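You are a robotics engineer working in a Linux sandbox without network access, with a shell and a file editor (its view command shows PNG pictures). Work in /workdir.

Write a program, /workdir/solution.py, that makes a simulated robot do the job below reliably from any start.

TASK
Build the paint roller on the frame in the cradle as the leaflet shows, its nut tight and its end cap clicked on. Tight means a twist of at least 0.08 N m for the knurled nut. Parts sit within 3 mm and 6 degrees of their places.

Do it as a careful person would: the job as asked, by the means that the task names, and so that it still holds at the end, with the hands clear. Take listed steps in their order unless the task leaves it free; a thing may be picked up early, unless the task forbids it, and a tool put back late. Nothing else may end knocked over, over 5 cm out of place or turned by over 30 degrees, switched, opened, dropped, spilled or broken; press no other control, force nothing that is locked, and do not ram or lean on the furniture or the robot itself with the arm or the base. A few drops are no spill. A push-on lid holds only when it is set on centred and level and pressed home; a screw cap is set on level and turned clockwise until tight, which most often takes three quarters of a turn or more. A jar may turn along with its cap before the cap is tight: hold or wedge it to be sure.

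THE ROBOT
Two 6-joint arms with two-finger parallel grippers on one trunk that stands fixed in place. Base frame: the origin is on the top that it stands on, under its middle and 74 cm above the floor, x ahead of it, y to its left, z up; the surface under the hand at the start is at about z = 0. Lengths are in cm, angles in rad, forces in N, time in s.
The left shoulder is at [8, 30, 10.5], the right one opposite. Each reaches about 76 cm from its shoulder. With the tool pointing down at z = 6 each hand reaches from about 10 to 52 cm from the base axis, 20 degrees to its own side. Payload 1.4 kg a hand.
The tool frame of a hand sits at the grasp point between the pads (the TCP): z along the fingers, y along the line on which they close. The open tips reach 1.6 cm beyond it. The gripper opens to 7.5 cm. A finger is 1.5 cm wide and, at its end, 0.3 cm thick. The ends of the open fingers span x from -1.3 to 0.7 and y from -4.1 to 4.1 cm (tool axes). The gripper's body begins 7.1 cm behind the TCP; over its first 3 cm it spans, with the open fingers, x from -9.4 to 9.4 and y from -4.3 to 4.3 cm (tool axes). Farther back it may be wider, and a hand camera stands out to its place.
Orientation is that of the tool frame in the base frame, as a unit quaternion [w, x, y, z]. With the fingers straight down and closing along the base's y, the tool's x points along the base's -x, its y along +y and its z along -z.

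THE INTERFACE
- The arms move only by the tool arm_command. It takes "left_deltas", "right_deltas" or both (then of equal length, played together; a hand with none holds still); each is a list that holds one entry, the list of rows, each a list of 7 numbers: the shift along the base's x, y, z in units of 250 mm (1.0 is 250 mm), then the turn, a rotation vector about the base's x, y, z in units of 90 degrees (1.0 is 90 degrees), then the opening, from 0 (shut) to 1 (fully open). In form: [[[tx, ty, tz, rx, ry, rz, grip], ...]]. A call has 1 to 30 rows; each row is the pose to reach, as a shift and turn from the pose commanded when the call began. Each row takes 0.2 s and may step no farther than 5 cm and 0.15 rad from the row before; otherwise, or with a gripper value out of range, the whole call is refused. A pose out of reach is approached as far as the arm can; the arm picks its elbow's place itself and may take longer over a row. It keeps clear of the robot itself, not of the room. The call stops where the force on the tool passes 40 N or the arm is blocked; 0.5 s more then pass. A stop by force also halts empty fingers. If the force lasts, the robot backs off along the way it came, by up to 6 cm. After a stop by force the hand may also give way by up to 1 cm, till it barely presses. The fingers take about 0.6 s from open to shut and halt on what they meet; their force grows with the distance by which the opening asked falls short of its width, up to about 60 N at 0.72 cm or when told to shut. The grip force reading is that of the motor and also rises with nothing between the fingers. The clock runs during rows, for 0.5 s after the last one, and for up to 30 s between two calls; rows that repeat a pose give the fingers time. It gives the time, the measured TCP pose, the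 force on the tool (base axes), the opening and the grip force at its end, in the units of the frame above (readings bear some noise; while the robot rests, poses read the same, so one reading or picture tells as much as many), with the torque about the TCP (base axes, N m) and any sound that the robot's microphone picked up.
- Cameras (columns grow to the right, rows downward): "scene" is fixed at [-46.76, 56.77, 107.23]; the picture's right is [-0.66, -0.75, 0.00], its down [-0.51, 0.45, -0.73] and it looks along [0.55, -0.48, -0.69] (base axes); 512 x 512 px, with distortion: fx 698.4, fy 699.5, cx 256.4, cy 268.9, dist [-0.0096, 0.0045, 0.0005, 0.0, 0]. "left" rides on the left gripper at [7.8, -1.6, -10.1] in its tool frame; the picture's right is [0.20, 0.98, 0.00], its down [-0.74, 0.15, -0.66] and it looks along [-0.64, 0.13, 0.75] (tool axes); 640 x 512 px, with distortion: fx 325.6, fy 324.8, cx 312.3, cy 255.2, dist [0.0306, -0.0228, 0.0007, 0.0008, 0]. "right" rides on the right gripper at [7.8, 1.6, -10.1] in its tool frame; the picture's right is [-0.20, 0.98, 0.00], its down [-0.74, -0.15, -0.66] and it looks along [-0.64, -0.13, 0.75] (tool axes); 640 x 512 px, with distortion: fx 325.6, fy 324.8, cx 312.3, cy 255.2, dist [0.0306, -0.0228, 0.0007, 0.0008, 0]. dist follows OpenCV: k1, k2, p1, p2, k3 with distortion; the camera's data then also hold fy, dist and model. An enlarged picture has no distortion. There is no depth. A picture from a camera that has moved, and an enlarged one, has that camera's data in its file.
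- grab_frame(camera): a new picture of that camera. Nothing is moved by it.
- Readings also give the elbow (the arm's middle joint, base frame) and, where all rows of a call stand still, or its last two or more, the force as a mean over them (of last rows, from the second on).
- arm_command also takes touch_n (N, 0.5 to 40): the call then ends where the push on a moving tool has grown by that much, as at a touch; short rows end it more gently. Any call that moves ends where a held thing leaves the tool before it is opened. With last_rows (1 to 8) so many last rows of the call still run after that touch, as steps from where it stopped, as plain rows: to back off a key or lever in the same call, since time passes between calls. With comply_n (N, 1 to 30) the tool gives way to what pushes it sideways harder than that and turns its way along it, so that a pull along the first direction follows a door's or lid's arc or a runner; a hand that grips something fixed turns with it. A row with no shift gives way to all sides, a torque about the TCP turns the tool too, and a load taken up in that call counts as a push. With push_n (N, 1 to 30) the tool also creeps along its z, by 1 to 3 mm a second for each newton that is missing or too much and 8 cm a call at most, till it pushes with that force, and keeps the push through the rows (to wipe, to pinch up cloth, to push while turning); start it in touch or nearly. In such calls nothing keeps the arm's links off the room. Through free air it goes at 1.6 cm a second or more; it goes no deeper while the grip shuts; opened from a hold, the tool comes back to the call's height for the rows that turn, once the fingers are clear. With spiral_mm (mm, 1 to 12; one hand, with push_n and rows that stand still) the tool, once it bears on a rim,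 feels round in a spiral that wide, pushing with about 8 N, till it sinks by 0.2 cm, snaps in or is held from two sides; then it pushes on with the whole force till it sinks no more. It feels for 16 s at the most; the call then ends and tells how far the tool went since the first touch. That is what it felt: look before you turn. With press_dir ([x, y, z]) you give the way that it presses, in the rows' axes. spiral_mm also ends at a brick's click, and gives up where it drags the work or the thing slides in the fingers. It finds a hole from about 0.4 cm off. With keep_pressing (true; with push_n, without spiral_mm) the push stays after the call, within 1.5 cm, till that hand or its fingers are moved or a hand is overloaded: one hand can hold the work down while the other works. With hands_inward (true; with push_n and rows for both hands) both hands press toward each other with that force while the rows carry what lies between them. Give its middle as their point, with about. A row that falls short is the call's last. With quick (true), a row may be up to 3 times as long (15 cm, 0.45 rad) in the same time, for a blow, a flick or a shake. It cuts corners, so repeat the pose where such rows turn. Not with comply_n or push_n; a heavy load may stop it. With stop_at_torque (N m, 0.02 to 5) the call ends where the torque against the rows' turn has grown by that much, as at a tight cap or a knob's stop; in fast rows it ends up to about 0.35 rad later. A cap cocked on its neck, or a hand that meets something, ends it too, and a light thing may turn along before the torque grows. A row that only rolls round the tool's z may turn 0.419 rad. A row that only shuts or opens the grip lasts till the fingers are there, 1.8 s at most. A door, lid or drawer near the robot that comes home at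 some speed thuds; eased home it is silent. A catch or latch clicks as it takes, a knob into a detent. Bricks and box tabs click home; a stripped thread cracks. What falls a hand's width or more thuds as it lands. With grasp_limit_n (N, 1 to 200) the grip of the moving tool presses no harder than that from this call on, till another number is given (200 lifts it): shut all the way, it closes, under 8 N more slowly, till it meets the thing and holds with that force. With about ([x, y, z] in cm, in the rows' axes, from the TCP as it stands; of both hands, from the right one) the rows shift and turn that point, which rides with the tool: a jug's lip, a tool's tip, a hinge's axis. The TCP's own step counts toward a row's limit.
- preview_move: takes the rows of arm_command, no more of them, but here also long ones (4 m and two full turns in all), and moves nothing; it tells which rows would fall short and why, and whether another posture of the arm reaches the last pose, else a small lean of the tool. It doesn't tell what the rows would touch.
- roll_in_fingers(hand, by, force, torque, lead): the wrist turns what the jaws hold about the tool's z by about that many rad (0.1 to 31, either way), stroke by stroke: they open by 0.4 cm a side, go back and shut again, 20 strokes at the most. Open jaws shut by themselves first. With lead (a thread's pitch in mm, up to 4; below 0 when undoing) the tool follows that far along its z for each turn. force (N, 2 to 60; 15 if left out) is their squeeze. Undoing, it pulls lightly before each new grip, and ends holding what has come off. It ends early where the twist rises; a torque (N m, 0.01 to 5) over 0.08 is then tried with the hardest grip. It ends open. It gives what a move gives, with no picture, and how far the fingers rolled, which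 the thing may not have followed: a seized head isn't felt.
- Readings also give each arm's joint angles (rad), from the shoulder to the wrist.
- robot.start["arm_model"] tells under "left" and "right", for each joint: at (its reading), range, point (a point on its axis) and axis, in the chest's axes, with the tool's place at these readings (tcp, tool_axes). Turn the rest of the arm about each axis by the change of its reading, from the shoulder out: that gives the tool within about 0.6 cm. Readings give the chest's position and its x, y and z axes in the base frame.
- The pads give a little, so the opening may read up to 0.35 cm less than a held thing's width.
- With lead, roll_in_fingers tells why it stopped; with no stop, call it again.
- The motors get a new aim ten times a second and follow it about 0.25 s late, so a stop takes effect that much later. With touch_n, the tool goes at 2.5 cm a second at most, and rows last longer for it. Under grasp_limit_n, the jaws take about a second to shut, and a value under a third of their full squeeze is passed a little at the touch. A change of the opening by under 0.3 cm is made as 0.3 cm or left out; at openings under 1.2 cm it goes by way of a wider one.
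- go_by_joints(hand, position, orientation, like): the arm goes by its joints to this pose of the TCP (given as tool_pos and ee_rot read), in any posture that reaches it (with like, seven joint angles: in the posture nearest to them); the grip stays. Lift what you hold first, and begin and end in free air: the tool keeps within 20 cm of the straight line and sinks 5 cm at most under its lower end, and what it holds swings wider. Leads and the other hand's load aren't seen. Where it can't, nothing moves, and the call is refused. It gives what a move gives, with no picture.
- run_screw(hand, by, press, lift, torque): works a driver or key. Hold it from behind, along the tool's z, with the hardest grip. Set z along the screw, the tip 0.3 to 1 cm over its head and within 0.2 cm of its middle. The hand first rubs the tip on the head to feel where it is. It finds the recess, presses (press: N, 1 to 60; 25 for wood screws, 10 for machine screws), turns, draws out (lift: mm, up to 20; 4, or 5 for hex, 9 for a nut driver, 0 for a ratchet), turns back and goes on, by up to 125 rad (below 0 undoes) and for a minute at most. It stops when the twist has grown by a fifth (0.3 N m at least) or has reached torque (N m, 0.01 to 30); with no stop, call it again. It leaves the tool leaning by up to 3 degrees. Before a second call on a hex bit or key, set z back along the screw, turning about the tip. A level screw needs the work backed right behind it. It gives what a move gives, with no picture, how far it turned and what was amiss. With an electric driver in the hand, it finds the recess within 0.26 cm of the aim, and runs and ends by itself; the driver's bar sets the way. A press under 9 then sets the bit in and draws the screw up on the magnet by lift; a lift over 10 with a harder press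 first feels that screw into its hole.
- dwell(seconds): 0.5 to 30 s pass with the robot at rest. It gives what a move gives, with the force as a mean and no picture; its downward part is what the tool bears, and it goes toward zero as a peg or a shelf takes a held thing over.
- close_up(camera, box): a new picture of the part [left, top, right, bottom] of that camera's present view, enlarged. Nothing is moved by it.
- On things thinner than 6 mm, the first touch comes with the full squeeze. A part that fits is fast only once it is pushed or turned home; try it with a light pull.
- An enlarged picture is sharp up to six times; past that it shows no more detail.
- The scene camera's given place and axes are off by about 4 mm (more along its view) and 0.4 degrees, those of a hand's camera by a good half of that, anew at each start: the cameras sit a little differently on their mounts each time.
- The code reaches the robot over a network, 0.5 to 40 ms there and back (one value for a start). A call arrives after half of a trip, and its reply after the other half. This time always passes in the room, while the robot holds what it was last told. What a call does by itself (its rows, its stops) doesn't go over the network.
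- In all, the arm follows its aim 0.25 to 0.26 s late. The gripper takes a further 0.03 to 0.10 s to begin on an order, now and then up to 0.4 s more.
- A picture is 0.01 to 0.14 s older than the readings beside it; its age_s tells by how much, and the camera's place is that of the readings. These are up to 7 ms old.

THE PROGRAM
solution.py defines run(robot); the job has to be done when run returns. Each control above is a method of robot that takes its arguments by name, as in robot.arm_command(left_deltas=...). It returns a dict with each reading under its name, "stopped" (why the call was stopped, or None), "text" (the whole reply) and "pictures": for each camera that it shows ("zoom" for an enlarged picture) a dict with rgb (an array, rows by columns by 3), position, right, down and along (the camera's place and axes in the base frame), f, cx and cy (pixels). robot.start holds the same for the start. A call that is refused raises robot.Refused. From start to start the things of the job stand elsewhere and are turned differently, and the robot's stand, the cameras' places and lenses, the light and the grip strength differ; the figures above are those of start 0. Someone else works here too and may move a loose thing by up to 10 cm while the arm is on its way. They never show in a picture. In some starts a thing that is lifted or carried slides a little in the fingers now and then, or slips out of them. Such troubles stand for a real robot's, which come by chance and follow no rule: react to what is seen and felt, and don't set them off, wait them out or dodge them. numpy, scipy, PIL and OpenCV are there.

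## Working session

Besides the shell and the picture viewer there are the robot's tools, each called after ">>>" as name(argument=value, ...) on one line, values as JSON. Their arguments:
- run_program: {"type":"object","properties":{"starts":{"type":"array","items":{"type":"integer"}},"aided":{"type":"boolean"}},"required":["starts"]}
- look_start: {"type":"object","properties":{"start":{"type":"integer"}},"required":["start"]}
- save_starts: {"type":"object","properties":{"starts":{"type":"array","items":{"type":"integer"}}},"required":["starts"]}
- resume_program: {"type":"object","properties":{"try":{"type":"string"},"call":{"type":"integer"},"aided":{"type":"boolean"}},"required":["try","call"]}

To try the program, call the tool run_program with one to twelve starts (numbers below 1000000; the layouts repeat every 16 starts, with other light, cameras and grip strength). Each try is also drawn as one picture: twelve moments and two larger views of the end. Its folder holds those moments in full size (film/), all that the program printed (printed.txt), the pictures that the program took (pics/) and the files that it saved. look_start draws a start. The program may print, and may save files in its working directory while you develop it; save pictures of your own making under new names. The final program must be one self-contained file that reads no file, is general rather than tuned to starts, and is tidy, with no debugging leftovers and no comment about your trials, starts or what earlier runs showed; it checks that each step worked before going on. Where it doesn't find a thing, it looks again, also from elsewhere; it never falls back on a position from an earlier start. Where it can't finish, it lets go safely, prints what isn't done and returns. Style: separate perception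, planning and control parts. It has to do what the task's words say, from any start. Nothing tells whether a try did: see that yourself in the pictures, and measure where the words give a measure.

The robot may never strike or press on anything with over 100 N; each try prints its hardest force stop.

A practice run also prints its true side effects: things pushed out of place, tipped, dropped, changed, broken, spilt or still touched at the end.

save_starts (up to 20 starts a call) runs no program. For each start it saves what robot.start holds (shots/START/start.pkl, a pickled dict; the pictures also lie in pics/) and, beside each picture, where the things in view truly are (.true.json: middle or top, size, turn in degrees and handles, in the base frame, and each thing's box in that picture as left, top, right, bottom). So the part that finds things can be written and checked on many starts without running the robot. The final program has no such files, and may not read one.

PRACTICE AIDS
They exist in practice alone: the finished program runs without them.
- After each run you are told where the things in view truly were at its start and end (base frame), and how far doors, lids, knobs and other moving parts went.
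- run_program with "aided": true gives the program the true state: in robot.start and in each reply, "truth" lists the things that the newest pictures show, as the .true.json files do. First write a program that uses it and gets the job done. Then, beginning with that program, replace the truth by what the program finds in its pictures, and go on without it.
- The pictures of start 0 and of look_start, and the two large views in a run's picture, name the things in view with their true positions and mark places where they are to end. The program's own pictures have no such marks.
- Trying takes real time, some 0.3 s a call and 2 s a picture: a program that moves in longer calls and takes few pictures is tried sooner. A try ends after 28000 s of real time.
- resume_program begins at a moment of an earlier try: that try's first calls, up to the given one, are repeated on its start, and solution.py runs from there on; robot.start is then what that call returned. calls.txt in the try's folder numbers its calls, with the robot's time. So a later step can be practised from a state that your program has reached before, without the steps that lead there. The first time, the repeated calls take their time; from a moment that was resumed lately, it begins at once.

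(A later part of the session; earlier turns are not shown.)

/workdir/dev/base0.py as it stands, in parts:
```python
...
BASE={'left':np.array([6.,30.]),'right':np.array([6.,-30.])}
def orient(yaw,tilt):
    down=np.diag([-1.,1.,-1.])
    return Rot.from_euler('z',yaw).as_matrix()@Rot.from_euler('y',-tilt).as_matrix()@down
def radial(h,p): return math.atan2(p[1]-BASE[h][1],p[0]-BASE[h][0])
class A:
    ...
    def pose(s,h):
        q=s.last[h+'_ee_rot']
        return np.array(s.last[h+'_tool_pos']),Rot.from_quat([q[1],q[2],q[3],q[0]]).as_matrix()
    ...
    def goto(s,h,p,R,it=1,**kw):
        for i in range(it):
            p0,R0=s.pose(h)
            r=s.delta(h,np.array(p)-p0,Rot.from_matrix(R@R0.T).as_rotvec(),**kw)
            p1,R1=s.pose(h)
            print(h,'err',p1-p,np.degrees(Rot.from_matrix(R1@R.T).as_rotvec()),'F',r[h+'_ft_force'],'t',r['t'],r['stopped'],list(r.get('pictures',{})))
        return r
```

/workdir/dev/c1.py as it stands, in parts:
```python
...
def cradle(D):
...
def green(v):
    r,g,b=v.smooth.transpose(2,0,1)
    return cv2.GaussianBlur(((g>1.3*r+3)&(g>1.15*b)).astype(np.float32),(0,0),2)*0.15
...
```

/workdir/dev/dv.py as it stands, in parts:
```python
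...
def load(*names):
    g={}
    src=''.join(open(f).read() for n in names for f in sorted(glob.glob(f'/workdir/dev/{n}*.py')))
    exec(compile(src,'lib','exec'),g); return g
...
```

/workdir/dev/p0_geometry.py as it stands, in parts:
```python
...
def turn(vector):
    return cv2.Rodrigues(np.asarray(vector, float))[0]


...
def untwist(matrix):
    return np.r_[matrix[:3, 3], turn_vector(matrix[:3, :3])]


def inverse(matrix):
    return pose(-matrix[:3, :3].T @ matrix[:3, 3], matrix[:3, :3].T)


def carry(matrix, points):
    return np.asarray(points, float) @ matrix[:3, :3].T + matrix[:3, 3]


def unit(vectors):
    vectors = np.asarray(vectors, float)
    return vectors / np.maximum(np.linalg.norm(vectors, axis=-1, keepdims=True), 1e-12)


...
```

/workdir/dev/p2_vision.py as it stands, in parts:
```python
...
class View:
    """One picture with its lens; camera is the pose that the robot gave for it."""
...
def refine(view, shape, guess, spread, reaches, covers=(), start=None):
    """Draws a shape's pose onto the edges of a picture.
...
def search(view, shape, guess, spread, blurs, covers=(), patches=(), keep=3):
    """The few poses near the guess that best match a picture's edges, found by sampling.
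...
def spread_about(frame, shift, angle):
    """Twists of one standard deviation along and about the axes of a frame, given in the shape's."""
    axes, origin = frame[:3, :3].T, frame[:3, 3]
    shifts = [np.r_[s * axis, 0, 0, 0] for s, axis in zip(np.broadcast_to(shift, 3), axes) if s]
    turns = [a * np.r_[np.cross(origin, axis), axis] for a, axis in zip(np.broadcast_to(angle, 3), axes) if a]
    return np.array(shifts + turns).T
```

View /tmp/a.png

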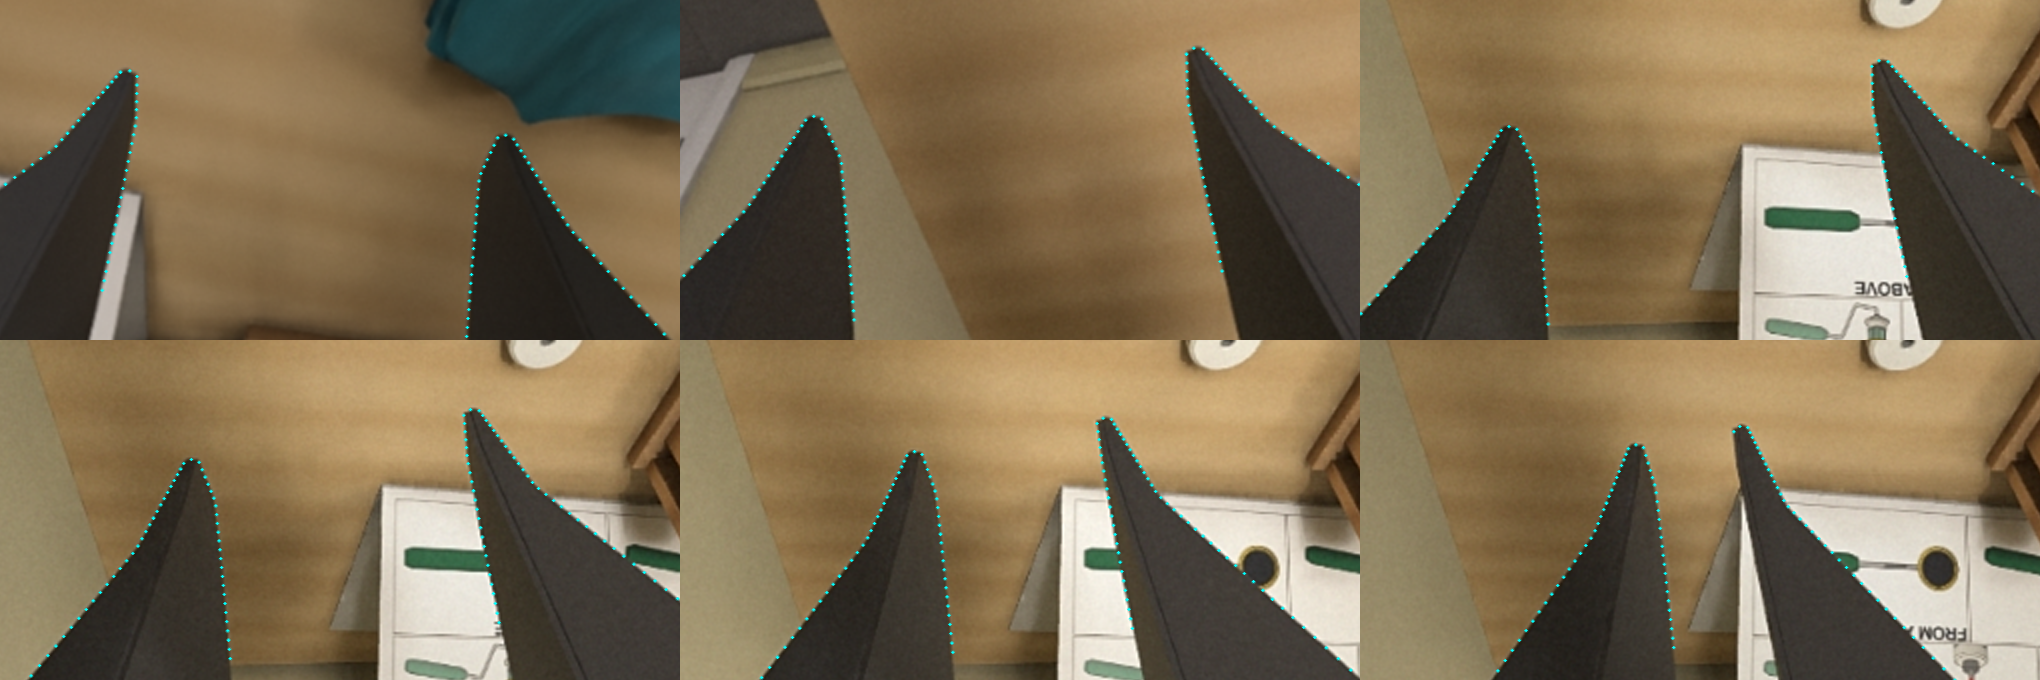

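```bash
cd /workdir
cat dev/base0.py > solution.py; sed -i '/print(h,.err./d' solution.py; cat >> solution.py <<'EOF'
def run(robot):
    a=A(robot)
    d=math.radians
    log=[]
    cmd={h:list(a.pose(h)) for h in BASE}
    old=a.delta
    def delta(h,dp,rv=(0,0,0),**kw):
        r=old(h,dp,rv,**kw)
        cmd[h][0]=cmd[h][0]+dp; cmd[h][1]=Rot.from_rotvec(rv).as_matrix()@cmd[h][1]
        log.append(dict(h=h,cmd=list(cmd[h]),dp=dp,rv=rv,read={k:v for k,v in r.items() if k!='pictures'}))
        return r
    a.delta=delta
    def shot(c):
        log[-1]['pic']=robot.grab_frame(camera=c)['pictures'][c]
    S=np.array([25,1,20.5])
    rng=np.random.default_rng(0)
    for h,sg in (('left',1),('right',-1)):
        a.goto(h,[30,sg*20,24],orient(radial(h,[30,sg*20]),d(25)))
        a.goto(h,S,orient(radial(h,S),d(20)),it=2)
        az=radial(h,S); rad=np.array([math.cos(az),math.sin(az),0]); tan=np.array([-rad[1],rad[0],0]); up=np.array([0,0,1.])
        for ax in (rad,tan,up):
            for s in [1]*5+[-1]*8+[1]*3:
                a.delta(h,ax*s*.15)
                if ax is tan and h=='left': shot(h)
        for s in [1]*4+[-1]*8+[1]*4: a.delta(h,np.zeros(3),up*s*d(1))
        for k in range(4):
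            dp=rng.normal(size=3)*.5
            for x in (dp,-dp):
                a.delta(h,x); shot(h); a.delta(h,np.zeros(3),hold=3)
        a.goto(h,[30,sg*30,24],orient(0,d(25)))
    pickle.dump((robot.start['arm_model'],log),open('log.pkl','wb'))
EOF
```

```text
(no output)
```

>>> run_program(starts=[1])

```text
start 1: the program ran to its end; ended at 139 s after 200 calls; force stops 0; side effects: none; picture: runs/007_start1/film.png
truly, at the start (base frame, cm): spindle collar middle [8.2, -4.4, 0.5], turned -146.0 degrees; spindle collar middle [39.2, 12.6, 0.5], turned -161.0 degrees; flanged roller hub middle [29.8, 25.8, 0.9], turned -176.0 degrees; roller cage middle [24.9, 9.2, 2.4], turned -161.0 degrees; plain roller hub middle [31.9, 10.6, 0.7], turned 46.0 degrees; roller sleeve middle [16.4, 23.2, 5.1], turned 66.0 degrees; knurled nut middle [35.9, -13.7, 0.6], turned -34.0 degrees; roller end cap middle [10.4, 5.0, 0.6], turned 34.0 degrees; folded teal t-shirt middle [33.7, 42.5, 3.1], turned -89.0 degrees; folded teal t-shirt middle [34.0, 42.9, 1.0], turned -91.0 degrees; roller frame middle [36.2, 1.0, 9.3], turned 0.0 degrees; leaflet middle [65.1, -1.1, 13.3], turned -92.0 degrees
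truly, at the end (base frame, cm): spindle collar middle [8.2, -4.4, 0.5], turned -146.0 degrees; spindle collar middle [39.2, 12.6, 0.5], turned -161.0 degrees; flanged roller hub middle [29.8, 25.8, 0.9], turned -176.0 degrees; roller cage middle [24.9, 9.2, 2.4], turned -161.0 degrees; plain roller hub middle [31.9, 10.6, 0.7], turned 46.0 degrees; roller sleeve middle [16.4, 23.2, 5.1], turned 66.0 degrees; knurled nut middle [35.9, -13.7, 0.6], turned -34.0 degrees; roller end cap middle [10.4, 5.0, 0.6], turned 34.0 degrees; folded teal t-shirt middle [33.7, 42.5, 3.1], turned -89.0 degrees; folded teal t-shirt middle [34.0, 42.9, 1.0], turned -91.0 degrees; roller frame middle [36.2, 1.0, 9.3], turned 0.0 degrees
```

```bash
cd /workdir; cat > dev/p1_kin.py <<'EOF'


class Chain:
    """An arm's joints, from the model that the robot gives."""

    def __init__(self, model, chest):
        self.real = [i for i, axis in enumerate(model["axis"]) if np.linalg.norm(axis) > 0.5]
        self.axes = unit(np.array(model["axis"])[self.real]) @ chest[:3, :3].T
        self.points = carry(chest, np.array(model["point"])[self.real])
        self.home = np.array(model["at"])[self.real]
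        self.limits = np.array(model["range"])[self.real]
        self.tool = chest @ pose(model["tcp"], Rotation.from_matrix(np.transpose(model["tool_axes"])).as_matrix())
        self.foot = self.points[0, :2]

    def forward(self, angles):
        """The tool's pose, and each joint's axis and a point on it."""
        moved, axes, points = np.eye(4), [], []
        for axis, point, angle in zip(self.axes, self.points, angles - self.home):
            axes.append(moved[:3, :3] @ axis)
            points.append(carry(moved, point))
            rotation = turn(axis * angle)
            moved = moved @ pose(point - rotation @ point, rotation)
        return moved @ self.tool, np.array(axes), np.array(points)

    def jacobian(self, angles):
        """The tool's pose, and its twist in its own axes per radian of each joint."""
        tool, axes, points = self.forward(angles)
        return tool, np.c_[np.cross(axes, tool[:3, 3] - points) @ tool[:3, :3], axes @ tool[:3, :3]].T

    def solve(self, target, near=None):
        """The joint angles for a tool pose, whatever the limits; None if it is too far."""
        if near is None:
            near = self.home.copy()
            bearing = self.bearing(target[:3, 3])
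            near[0] += bearing * self.axes[0, 2]
            heading = math.atan2(-target[0, 1], target[1, 1])
            near[5] += math.remainder(heading - bearing, 2 * math.pi) * self.axes[5, 2]
        angles = np.array(near, float)
        for _ in range(20):
            tool, jacobian = self.jacobian(angles)
            miss = untwist(inverse(tool) @ target)
            if np.abs(miss).max() < 1e-4:
                return angles
            step = np.linalg.lstsq(jacobian, miss, rcond=None)[0]
            angles += step / max(1.0, np.abs(step).max() / 0.5)
        return None

    def margin(self, angles):
        """How far the joint nearest to its limit is from it."""
        if angles is None:
            return -math.pi
        return min((angles - self.limits[:, 0]).min(), (self.limits[:, 1] - angles).min())

    def bearing(self, point):
        return math.atan2(point[1] - self.foot[1], point[0] - self.foot[0])
EOF
cat > /tmp/k1.py <<'EOF'
import sys; sys.path.insert(0,'/workdir/dev')
from dv import *
from f2 import tool
import c1
globals().update(load('p0','p1','p2'))
np.set_printoptions(precision=2)
am,log=pickle.load(open('/workdir/runs/007_start1/log.pkl','rb'))
D,_=pickle.load(open('/tmp/res2.pkl','rb')); S=c1.cradle(D); W=pose([25,1,0])
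hp=np.array([[x,y,9.5] for x in np.arange(12,22,1.) for y in (-.8,.8)])
prev=None
for i,e in enumerate(log):
    h=e['h']; ch=Chain(am[h],pose([0,0,10.5]))
    T=tool(e['read'],h); qc=ch.solve(pose(*e['cmd'])); qm=ch.solve(T)
    s=''
    if 'pic' in e:
        v=View(e['pic']); g=inverse(v.camera)@W; sp=spread_about(inverse(W)@T,.5,2.5*DEG)
        c=search(v,S,g,sp,(12,12,8,8,5,5,3),patches=[(hp,c1.green(v))])
        P,su=max((refine(v,S,g,sp,(6,4,3,2.5),start=x) for x in c),key=lambda a:a[1])
        err=untwist(inverse(T)@W@inverse(P)@inverse(v.camera)@T); s=f'{err[:3]} {err[3:]/DEG}'
    if prev is not None and (h=='left'): print(i,'dq',(qm-prev)/DEG,'e',(qc-qm)/DEG,s)
    prev=qm
EOF
python3 /tmp/k1.py
```

```text
1 dq [ 34.91  20.17 -13.41  -2.12   2.11   2.34] e [-0.11  0.18 -0.15 -0.18 -0.23 -0.81] 
2 dq [-0.24  0.27 -0.02 -0.28 -0.57 -1.49] e [-0.27  0.33 -0.16 -0.17 -0.81 -0.86] 
3 dq [-0.07  0.35 -0.11  0.08 -0.22 -0.24] e [-0.2   0.34 -0.48 -0.17 -0.59 -0.62] 
4 dq [-0.04  0.47 -0.71 -0.03 -0.01 -0.09] e [-0.16  0.23 -0.2  -0.07 -0.58 -0.53] 
5 dq [ 0.04  0.31 -0.25  0.19  0.01  0.04] e [-0.2   0.28 -0.38 -0.19 -0.58 -0.57] 
6 dq [-0.13  0.17 -0.21 -0.12 -0.09 -0.12] e [-0.07  0.46 -0.61  0.01 -0.49 -0.45] 
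7 dq [ 0.06  0.57 -0.65 -0.01  0.07  0.05] e [-0.13  0.25 -0.4   0.11 -0.57 -0.5 ] 
8 dq [-0.01  0.03 -0.08  0.05 -0.   -0.01] e [-0.11 -0.14  0.13 -0.03 -0.56 -0.49] 
9 dq [-0.03 -0.25  0.51 -0.05 -0.13 -0.11] e [-0.08 -0.24  0.05 -0.06 -0.43 -0.38] 
10 dq [-0.06 -0.61  0.8  -0.13  0.11  0.08] e [-0.03  0.   -0.31 -0.   -0.53 -0.46] 
11 dq [-0.02 -0.09 -0.17  0.19 -0.12 -0.06] e [-0.01 -0.26  0.28 -0.26 -0.42 -0.41] 
12 dq [ 0.09 -0.46  0.56 -0.08  0.01 -0.02] e [-0.1  -0.15  0.15 -0.25 -0.43 -0.39] 
13 dq [-0.05 -0.27  0.31  0.02  0.11  0.09] e [-0.04 -0.24  0.26 -0.34 -0.54 -0.48] 
14 dq [-0.01 -0.55  0.88 -0.08 -0.04 -0.16] e [-0.03 -0.04 -0.2  -0.32 -0.5  -0.32] 
15 dq [-0.04 -0.38  0.36 -0.12 -0.03  0.12] e [ 0.01 -0.01 -0.14 -0.26 -0.47 -0.44] 
16 dq [ 0.07  0.16 -0.16  0.15  0.04 -0.1 ] e [-0.06  0.18 -0.39 -0.35 -0.51 -0.34] 
17 dq [-0.07  0.32 -0.66 -0.07 -0.05  0.04] e [ 0.01  0.22 -0.14 -0.22 -0.46 -0.38] 
18 dq [ 0.06  0.24 -0.26  0.03  0.   -0.05] e [-0.04  0.33 -0.3  -0.18 -0.47 -0.33] 
19 dq [-0.26  0.01  0.04 -0.06 -0.07 -0.14] e [-0.04  0.33 -0.35 -0.12 -0.48 -0.43] [-0.77 -0.5   0.01] [-1.17 -0.76 -0.6 ]
20 dq [-0.31  0.16 -0.04 -0.02 -0.16 -0.28] e [ 0.01  0.18 -0.31 -0.1  -0.42 -0.39] [-0.78 -0.51  0.02] [-1.21 -0.71 -0.56]
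21 dq [-0.22  0.1  -0.29  0.09 -0.02 -0.21] e [-0.04  0.08 -0.03 -0.19 -0.48 -0.42] [-0.72 -0.53  0.06] [-1.16 -0.63 -0.55]
22 dq [-0.2  -0.07  0.08 -0.01 -0.07 -0.19] e [-0.09  0.16 -0.12 -0.17 -0.5  -0.48] [-0.78 -0.48  0.04] [-1.2  -0.68 -0.54]
23 dq [-0.24  0.04 -0.1   0.06 -0.08 -0.23] e [-0.11  0.13 -0.04 -0.22 -0.51 -0.49] [-0.79 -0.49  0.04] [-1.22 -0.68 -0.53]
24 dq [ 0.06  0.04 -0.05  0.02  0.   -0.04] e [ 0.08  0.08  0.03 -0.25 -0.42 -0.21] [-0.78 -0.43 -0.  ] [-1.17 -0.7  -0.61]
25 dq [ 0.22 -0.05  0.14 -0.15 -0.05  0.07] e [ 0.12  0.12 -0.11 -0.1  -0.28 -0.04] [-0.76 -0.28 -0.  ] [-1.26 -0.69 -0.8 ]
26 dq [ 0.24  0.01 -0.06  0.05  0.04 -0.03] e [ 0.14  0.11 -0.05 -0.15 -0.23  0.23] [-0.79 -0.29  0.01] [-1.25 -0.67 -0.79]
27 dq [ 0.37 -0.06  0.05  0.01  0.08  0.1 ] e [ 0.03  0.17 -0.09 -0.17 -0.22  0.38] [-0.79 -0.28  0.05] [-1.26 -0.67 -0.8 ]
28 dq [ 0.25 -0.04  0.04 -0.05 -0.04  0.1 ] e [ 0.04  0.21 -0.13 -0.12 -0.1   0.52] [-0.81 -0.3   0.09] [-1.24 -0.66 -0.72]
29 dq [ 0.22  0.04  0.03 -0.07  0.07  0.2 ] e [ 0.08  0.17 -0.15 -0.05 -0.08  0.56] [-0.78 -0.28 -0.  ] [-1.16 -0.67 -0.79]
30 dq [ 0.13  0.02 -0.08  0.11 -0.11  0.15] e [ 0.21  0.15 -0.07 -0.16  0.12  0.66] [-0.8  -0.27  0.03] [-1.22 -0.69 -0.75]
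31 dq [ 0.36  0.14 -0.26  0.12  0.12  0.34] e [ 0.11  0.02  0.18 -0.28  0.08  0.56] [-0.75 -0.29  0.01] [-1.15 -0.72 -0.79]
32 dq [-0.23  0.02 -0.02  0.   -0.03  0.04] e [ 0.08 -0.    0.21 -0.28  0.03  0.28] [-0.78 -0.46  0.03] [-1.06 -0.72 -0.57]
33 dq [-0.18 -0.02  0.04 -0.02 -0.03 -0.01] e [ 0.    0.01  0.17 -0.26 -0.03  0.05] [-0.78 -0.54  0.04] [-1.07 -0.7  -0.48]
34 dq [-0.19 -0.    0.02 -0.01 -0.04 -0.03] e [-0.06  0.01  0.15 -0.25 -0.08 -0.16] [-0.78 -0.53  0.06] [-1.08 -0.75 -0.5 ]
35 dq [ 0.   -0.15 -0.02 -0.21  0.07  0.04] e [-0.07  0.28 -0.34  0.35 -0.15 -0.2 ] 
36 dq [-0.09  0.21 -0.66  0.14 -0.13 -0.07] e [ 0.03  0.19 -0.19  0.59 -0.02 -0.13] 
37 dq [ 0.11  0.08 -0.41  0.34  0.02  0.  ] e [-0.08  0.23 -0.29  0.64 -0.04 -0.13] 
38 dq [-0.    0.02 -0.42  0.29  0.07  0.09] e [-0.08  0.34 -0.39  0.74 -0.11 -0.22] 
39 dq [ 0.01  0.1  -0.51  0.51 -0.07 -0.08] e [-0.09  0.37 -0.41  0.62 -0.04 -0.14] 
40 dq [-0.02 -0.01  0.24  0.07  0.09 -0.03] e [-0.08  0.24 -0.12  0.16 -0.13 -0.11] 
41 dq [-0.08  0.03  0.28  0.05 -0.08 -0.01] e [-0.    0.08  0.12 -0.29 -0.05 -0.1 ] 
42 dq [ 0.14  0.1   0.34 -0.04  0.09  0.13] e [-0.14 -0.15  0.29 -0.64 -0.14 -0.23] 
43 dq [-0.08 -0.41  1.07 -0.66 -0.03 -0.08] e [-0.06  0.13 -0.27 -0.36 -0.12 -0.15] 
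44 dq [ 0.04  0.14  0.08 -0.21  0.01  0.04] e [-0.1  -0.12  0.16 -0.53 -0.13 -0.19] 
45 dq [-0.1  -0.08  0.5  -0.42 -0.03 -0.09] e [-0.01 -0.17  0.16 -0.49 -0.1  -0.1 ] 
46 dq [ 0.1  -0.03  0.34 -0.14  0.09  0.14] e [-0.11 -0.25  0.32 -0.73 -0.19 -0.24] 
47 dq [ 0.01 -0.06  0.6  -0.54  0.    0.01] e [-0.12 -0.31  0.21 -0.57 -0.19 -0.25] 
48 dq [-0.05 -0.03 -0.3  -0.09 -0.07 -0.09] e [-0.07 -0.16  0.02 -0.1  -0.12 -0.16] 
49 dq [-0.06  0.01 -0.07  0.05 -0.02 -0.06] e [-0.01 -0.06 -0.41  0.23 -0.1  -0.1 ] 
50 dq [ 0.   -0.04 -0.57 -0.07 -0.03  0.05] e [-0.01  0.1  -0.34  0.68 -0.08 -0.15] 
51 dq [ 0.13  0.17 -0.66  0.5   0.12  0.53] e [-0.09 -0.06  0.31  0.18  0.16  0.3 ] 
52 dq [-0.02  0.    0.1  -0.01  0.03  0.5 ] e [-0.03 -0.06  0.21  0.2   0.49  0.79] 
53 dq [ 0.04  0.08 -0.14  0.14  0.6   1.29] e [-0.02 -0.14  0.33  0.08  0.25  0.48] 
54 dq [ 0.07 -0.1   0.41  0.1  -0.04  1.01] e [-0.04 -0.03 -0.09  0.    0.65  0.45] 
55 dq [ 0.11  0.11 -0.34  0.03  0.15  0.08] e [-0.2  -0.15  0.26 -0.05  0.14 -0.61] 
56 dq [ 0.   -0.2   0.23 -0.19 -0.16 -0.65] e [-0.25  0.05  0.05  0.12 -0.06 -0.95] 
57 dq [-0.35 -0.09  0.49  0.07 -0.14 -1.21] e [ 0.06  0.14 -0.43  0.04 -0.28 -0.72] 
58 dq [ 0.12  0.19 -0.5   0.06  0.12 -0.95] e [-0.11 -0.05  0.06 -0.02 -0.77 -0.76] 
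59 dq [-0.11 -0.13  0.32 -0.11 -0.51 -1.01] e [-0.05  0.09 -0.26  0.1  -0.61 -0.74] 
60 dq [-0.16  0.08 -0.11  0.09 -0.61 -0.94] e [ 0.07  0.01 -0.16  0.02 -0.36 -0.78] 
61 dq [ 0.09  0.01 -0.03  0.02 -0.16 -0.97] e [-0.08  0.01 -0.14  0.03 -0.57 -0.79] 
62 dq [-0.12  0.03 -0.06  0.04 -0.45 -0.98] e [-0.   -0.01 -0.09  0.02 -0.47 -0.8 ] 
63 dq [-0.03  0.03 -0.03  0.01 -0.01 -0.03] e [ 0.07 -0.05 -0.04 -0.02 -0.1   0.21] 
64 dq [ 0.29  0.02 -0.23 -0.01  0.29  0.76] e [-0.17 -0.08  0.2  -0.03 -0.03  0.44] 
65 dq [ 0.06 -0.06  0.14 -0.02  0.01  0.9 ] e [-0.19 -0.02  0.07 -0.03  0.31  0.52] 
66 dq [-0.08 -0.09  0.14 -0.12  0.05  0.95] e [-0.06  0.06 -0.07  0.09  0.62  0.56] 
67 dq [-0.12  0.19 -1.    0.29  0.    0.09] e [ 0.04  0.35 -0.41  0.67  0.61  0.44] [-0.76 -0.53  0.05] [-0.95 -0.75 -0.55]
68 dq [-0.01 -0.03  0.04  0.01  0.01  0.05] e [ 0.04  0.38 -0.45  0.65  0.6   0.4 ] 
69 dq [ 0.01 -0.05  0.67  0.04  0.04 -0.  ] e [ 0.06 -0.04  0.22 -0.26  0.57  0.43] [-0.8  -0.49  0.02] [-0.98 -0.74 -0.55]
70 dq [ 0.04 -0.    0.03 -0.01 -0.   -0.06] e [ 0.02 -0.03  0.2  -0.24  0.57  0.49] 
71 dq [ 0.19  0.57 -1.24  0.1   0.22  0.1 ] e [0.01 0.14 0.1  0.25 0.41 0.55] [-0.71 -0.39  0.07] [-1.05 -0.65 -0.71]
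72 dq [ 0.   -0.04  0.05 -0.02  0.02  0.1 ] e [0.   0.18 0.05 0.27 0.4  0.45] 
73 dq [-0.12 -0.18  0.98  0.1  -0.09  0.01] e [-0.06 -0.38  0.41 -0.41  0.43  0.28] [-0.83 -0.45  0.06] [-1.01 -0.71 -0.65]
74 dq [-0.11 -0.21  0.16 -0.1  -0.08 -0.09] e [ 0.05 -0.17  0.25 -0.31  0.51  0.37] 
75 dq [-1.3  -0.28  1.13 -0.32 -0.05 -0.46] e [-0.04 -0.23  0.35 -0.89  0.08 -0.47] [-0.79 -0.58  0.07] [-1.1  -0.58 -0.56]
76 dq [-0.03 -0.    0.08 -0.13  0.14 -0.05] e [-0.01 -0.23  0.27 -0.76 -0.06 -0.42] 
77 dq [ 1.21  0.14 -1.27  0.18 -0.06  0.17] e [ 0.18 -0.03  0.31 -0.04  0.48  0.71] [-0.7  -0.24  0.08] [-1.09 -0.5  -0.77]
78 dq [ 0.03  0.04 -0.08  0.04  0.04  0.18] e [ 0.15 -0.07  0.38 -0.08  0.44  0.53] 
79 dq [ 1.15 -0.21  0.41 -0.18  0.22  0.96] e [ 0.21 -0.04  0.13  0.11  0.64  0.71] [-0.8  -0.31  0.04] [-1.04 -0.71 -0.63]
80 dq [ 0.01 -0.    0.02 -0.    0.01  0.07] e [ 0.19 -0.04  0.11  0.11  0.62  0.65] 
81 dq [-1.14  0.06 -0.02 -0.04  0.01 -0.26] e [ 0.12  0.08 -0.03  0.14  0.2  -0.23] [-0.76 -0.63  0.06] [-0.96 -0.7  -0.56]
82 dq [-0.01  0.01 -0.02  0.   -0.   -0.01] e [ 0.14  0.06 -0.01  0.14  0.2  -0.21] 
83 dq [-56.05 -24.72  16.14   3.62   1.54   1.4 ] e [-0.36 -0.02  0.13  0.36 -0.91 -1.05] 
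```

```bash
cd /workdir; ls; ls dev runs; wc -l dev/*.py
```

```text
dev
pics
runs
shots
solution.py
start0
dev:
base0.py
c1.py
dv.py
f2.py
mont.py
p0_geometry.py
p1_kin.py
p2_vision.py

runs:
002_start1
002_start2
003_start0
004_start1
004_start14
004_start7
005_start7
006_start7
007_start1
   33 dev/base0.py
   41 dev/c1.py
   61 dev/dv.py
   37 dev/f2.py
   14 dev/mont.py
  154 dev/p0_geometry.py
   55 dev/p1_kin.py
  192 dev/p2_vision.py
  587 total
```

```bash
cd /workdir; cat dev/p0_geometry.py dev/p1_kin.py
```

```text
import math

import cv2
import numpy as np
from scipy.spatial import ConvexHull
from scipy.spatial.transform import Rotation

# ======================================================================================
# Geometry.  Lengths are in cm, angles in rad, poses are 4 x 4 matrices.
# ======================================================================================

DEG = math.pi / 180
EX, EY, EZ = np.eye(3)


def pose(position=(0, 0, 0), rotation=None):
    matrix = np.eye(4)
    matrix[:3, 3] = position
    if rotation is not None:
        matrix[:3, :3] = rotation
    return matrix


def turn(vector):
    return cv2.Rodrigues(np.asarray(vector, float))[0]


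def turn_vector(rotation):
    return Rotation.from_matrix(rotation).as_rotvec()


def turn_onto(a, b):
    """The shortest rotation that takes direction a to direction b."""
    axis = np.cross(a, b)
    return turn(unit(axis) * math.atan2(np.linalg.norm(axis), np.dot(a, b)))


def twist(x):
    """The pose of six numbers: a shift and a rotation vector."""
    return pose(x[:3], turn(x[3:]))


def untwist(matrix):
    return np.r_[matrix[:3, 3], turn_vector(matrix[:3, :3])]


def inverse(matrix):
    return pose(-matrix[:3, :3].T @ matrix[:3, 3], matrix[:3, :3].T)


def carry(matrix, points):
    return np.asarray(points, float) @ matrix[:3, :3].T + matrix[:3, 3]


def unit(vectors):
    vectors = np.asarray(vectors, float)
    return vectors / np.maximum(np.linalg.norm(vectors, axis=-1, keepdims=True), 1e-12)


def angle_between(a, b):
    return math.atan2(np.linalg.norm(np.cross(a, b)), np.dot(a, b))


def ring(radius, height, count):
    a = (np.arange(count) + 0.5) * 2 * math.pi / count
    return np.c_[radius * np.cos(a), radius * np.sin(a), np.full(count, float(height))]


class Hull:
    """A convex solid."""

    def __init__(self, corners):
        self.corners = np.asarray(corners, float)
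        planes = ConvexHull(self.corners).equations
        _, distinct = np.unique(planes.round(5), axis=0, return_index=True)
        self.normals, self.offsets = planes[distinct, :3], planes[distinct, 3]

    def clearance(self, points):
        """About how far outside the points lie; below zero inside."""
        return (points @ self.normals.T + self.offsets).max(-1)

    def hides(self, eye, points, margin):
        """Which sight lines from the eye pass through the solid, grown by the margin."""
        start = self.normals @ eye + self.offsets - margin
        rate = (points - eye) @ self.normals.T
        crossing = -start / np.where(np.abs(rate) < 1e-9, 1e-9, rate)
        enter = np.where(rate < 0, crossing, 0).max(1)
        leave = np.where(rate >= 0, crossing, 1).min(1)
        return np.maximum(enter, 0) < np.minimum(leave, 1)


class Shape:
    """A rigid thing as the edges that a camera sees of it and the solids that hide them."""

    def __init__(self):
        self.solids, self.lines, self.circles, self.cones = [], [], [], []

    def box(self, xs, ys, zs):
        self.solids.append(Hull([[x, y, z] for x in xs for y in ys for z in zs]))
        self.lines += [((xs[0], y, z), (xs[1], y, z)) for y in ys for z in zs]
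        self.lines += [((x, ys[0], z), (x, ys[1], z)) for x in xs for z in zs]
        self.lines += [((x, y, zs[0]), (x, y, zs[1])) for x in xs for y in ys]
        return self

    def solid(self, corners, lines=()):
        """A convex body; lines lists the pairs of its corners that edges join."""
        self.solids.append(Hull(corners))
        self.lines += [(corners[a], corners[b]) for a, b in lines]
        return self

    def lathe(self, profile, origin=(0, 0, 0), axis=EZ, rims=None):
        """A convex body of revolution from (radius, height) pairs; rims picks its sharp ones."""
        frame = pose(origin, turn_onto(EZ, unit(axis)))
        self.solids.append(Hull(carry(frame, np.vstack([ring(r, h, 24) for r, h in profile]))))
        self.cones += [(frame, a, b) for a, b in zip(profile, profile[1:])]
        self.circles += [(frame, *profile[i]) for i in (range(len(profile)) if rims is None else rims)]
        return self

    def circle(self, radius, height):
        self.circles.append((np.eye(4), radius, height))
        return self

    def limbs(self, eye):
        """The straight outlines of the round bodies, as seen from the eye."""
        for frame, (r0, h0), (r1, h1) in self.cones:
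            x, y, z = carry(inverse(frame), eye)
            cosine = (r0 + (r1 - r0) * (z - h0) / (h1 - h0)) / max(math.hypot(x, y), 1e-6)
            if abs(cosine) < 1:
                for side in (-1, 1):
                    a = math.atan2(y, x) + side * math.acos(cosine)
                    yield carry(frame, [[r * math.cos(a), r * math.sin(a), h] for r, h in ((r0, h0), (r1, h1))])

    def edges(self, eye, step):
        """Points on the visible edges, about one step apart, and the edges' directions there."""
        points, tangents = [], []
        for a, b in self.lines + list(self.limbs(eye)):
            span = np.subtract(b, a)
            count = round(np.linalg.norm(span) / step)
            if count:
                points.append(a + np.outer((np.arange(count) + 0.5) / count, span))
                tangents.append(np.tile(unit(span), (count, 1)))
        for frame, radius, height in self.circles:
            around = ring(radius, height, max(10, int(2 * math.pi * radius / step)))
            points.append(carry(frame, around))
            tangents.append(unit(np.cross(EZ, around)) @ frame[:3, :3].T)
        points, tangents = np.vstack(points), np.vstack(tangents)
        seen = ~self.hides(eye, points, -0.008)
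        return points[seen], tangents[seen]

    def hides(self, eye, points, margin):
        hidden = np.zeros(len(points), bool)
        for solid in self.solids:
            hidden |= solid.hides(eye, points, margin)
        return hidden


class Chain:
    """An arm's joints, from the model that the robot gives."""

    def __init__(self, model, chest):
        self.real = [i for i, axis in enumerate(model["axis"]) if np.linalg.norm(axis) > 0.5]
        self.axes = unit(np.array(model["axis"])[self.real]) @ chest[:3, :3].T
        self.points = carry(chest, np.array(model["point"])[self.real])
        self.home = np.array(model["at"])[self.real]
        self.limits = np.array(model["range"])[self.real]
        self.tool = chest @ pose(model["tcp"], Rotation.from_matrix(np.transpose(model["tool_axes"])).as_matrix())
        self.foot = self.points[0, :2]

    def forward(self, angles):
        """The tool's pose, and each joint's axis and a point on it."""
        moved, axes, points = np.eye(4), [], []
        for axis, point, angle in zip(self.axes, self.points, angles - self.home):
            axes.append(moved[:3, :3] @ axis)
            points.append(carry(moved, point))
            rotation = turn(axis * angle)
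            moved = moved @ pose(point - rotation @ point, rotation)
        return moved @ self.tool, np.array(axes), np.array(points)

    def jacobian(self, angles):
        """The tool's pose, and its twist in its own axes per radian of each joint."""
        tool, axes, points = self.forward(angles)
        return tool, np.c_[np.cross(axes, tool[:3, 3] - points) @ tool[:3, :3], axes @ tool[:3, :3]].T

    def solve(self, target, near=None):
        """The joint angles for a tool pose, whatever the limits; None if it is too far."""
        if near is None:
            near = self.home.copy()
            bearing = self.bearing(target[:3, 3])
            near[0] += bearing * self.axes[0, 2]
            heading = math.atan2(-target[0, 1], target[1, 1])
            near[5] += math.remainder(heading - bearing, 2 * math.pi) * self.axes[5, 2]
        angles = np.array(near, float)
        for _ in range(20):
            tool, jacobian = self.jacobian(angles)
            miss = untwist(inverse(tool) @ target)
            if np.abs(miss).max() < 1e-4:
                return angles
            step = np.linalg.lstsq(jacobian, miss, rcond=None)[0]
            angles += step / max(1.0, np.abs(step).max() / 0.5)
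        return None

    def margin(self, angles):
        """How far the joint nearest to its limit is from it."""
        if angles is None:
            return -math.pi
        return min((angles - self.limits[:, 0]).min(), (self.limits[:, 1] - angles).min())

    def bearing(self, point):
        return math.atan2(point[1] - self.foot[1], point[0] - self.foot[0])
```

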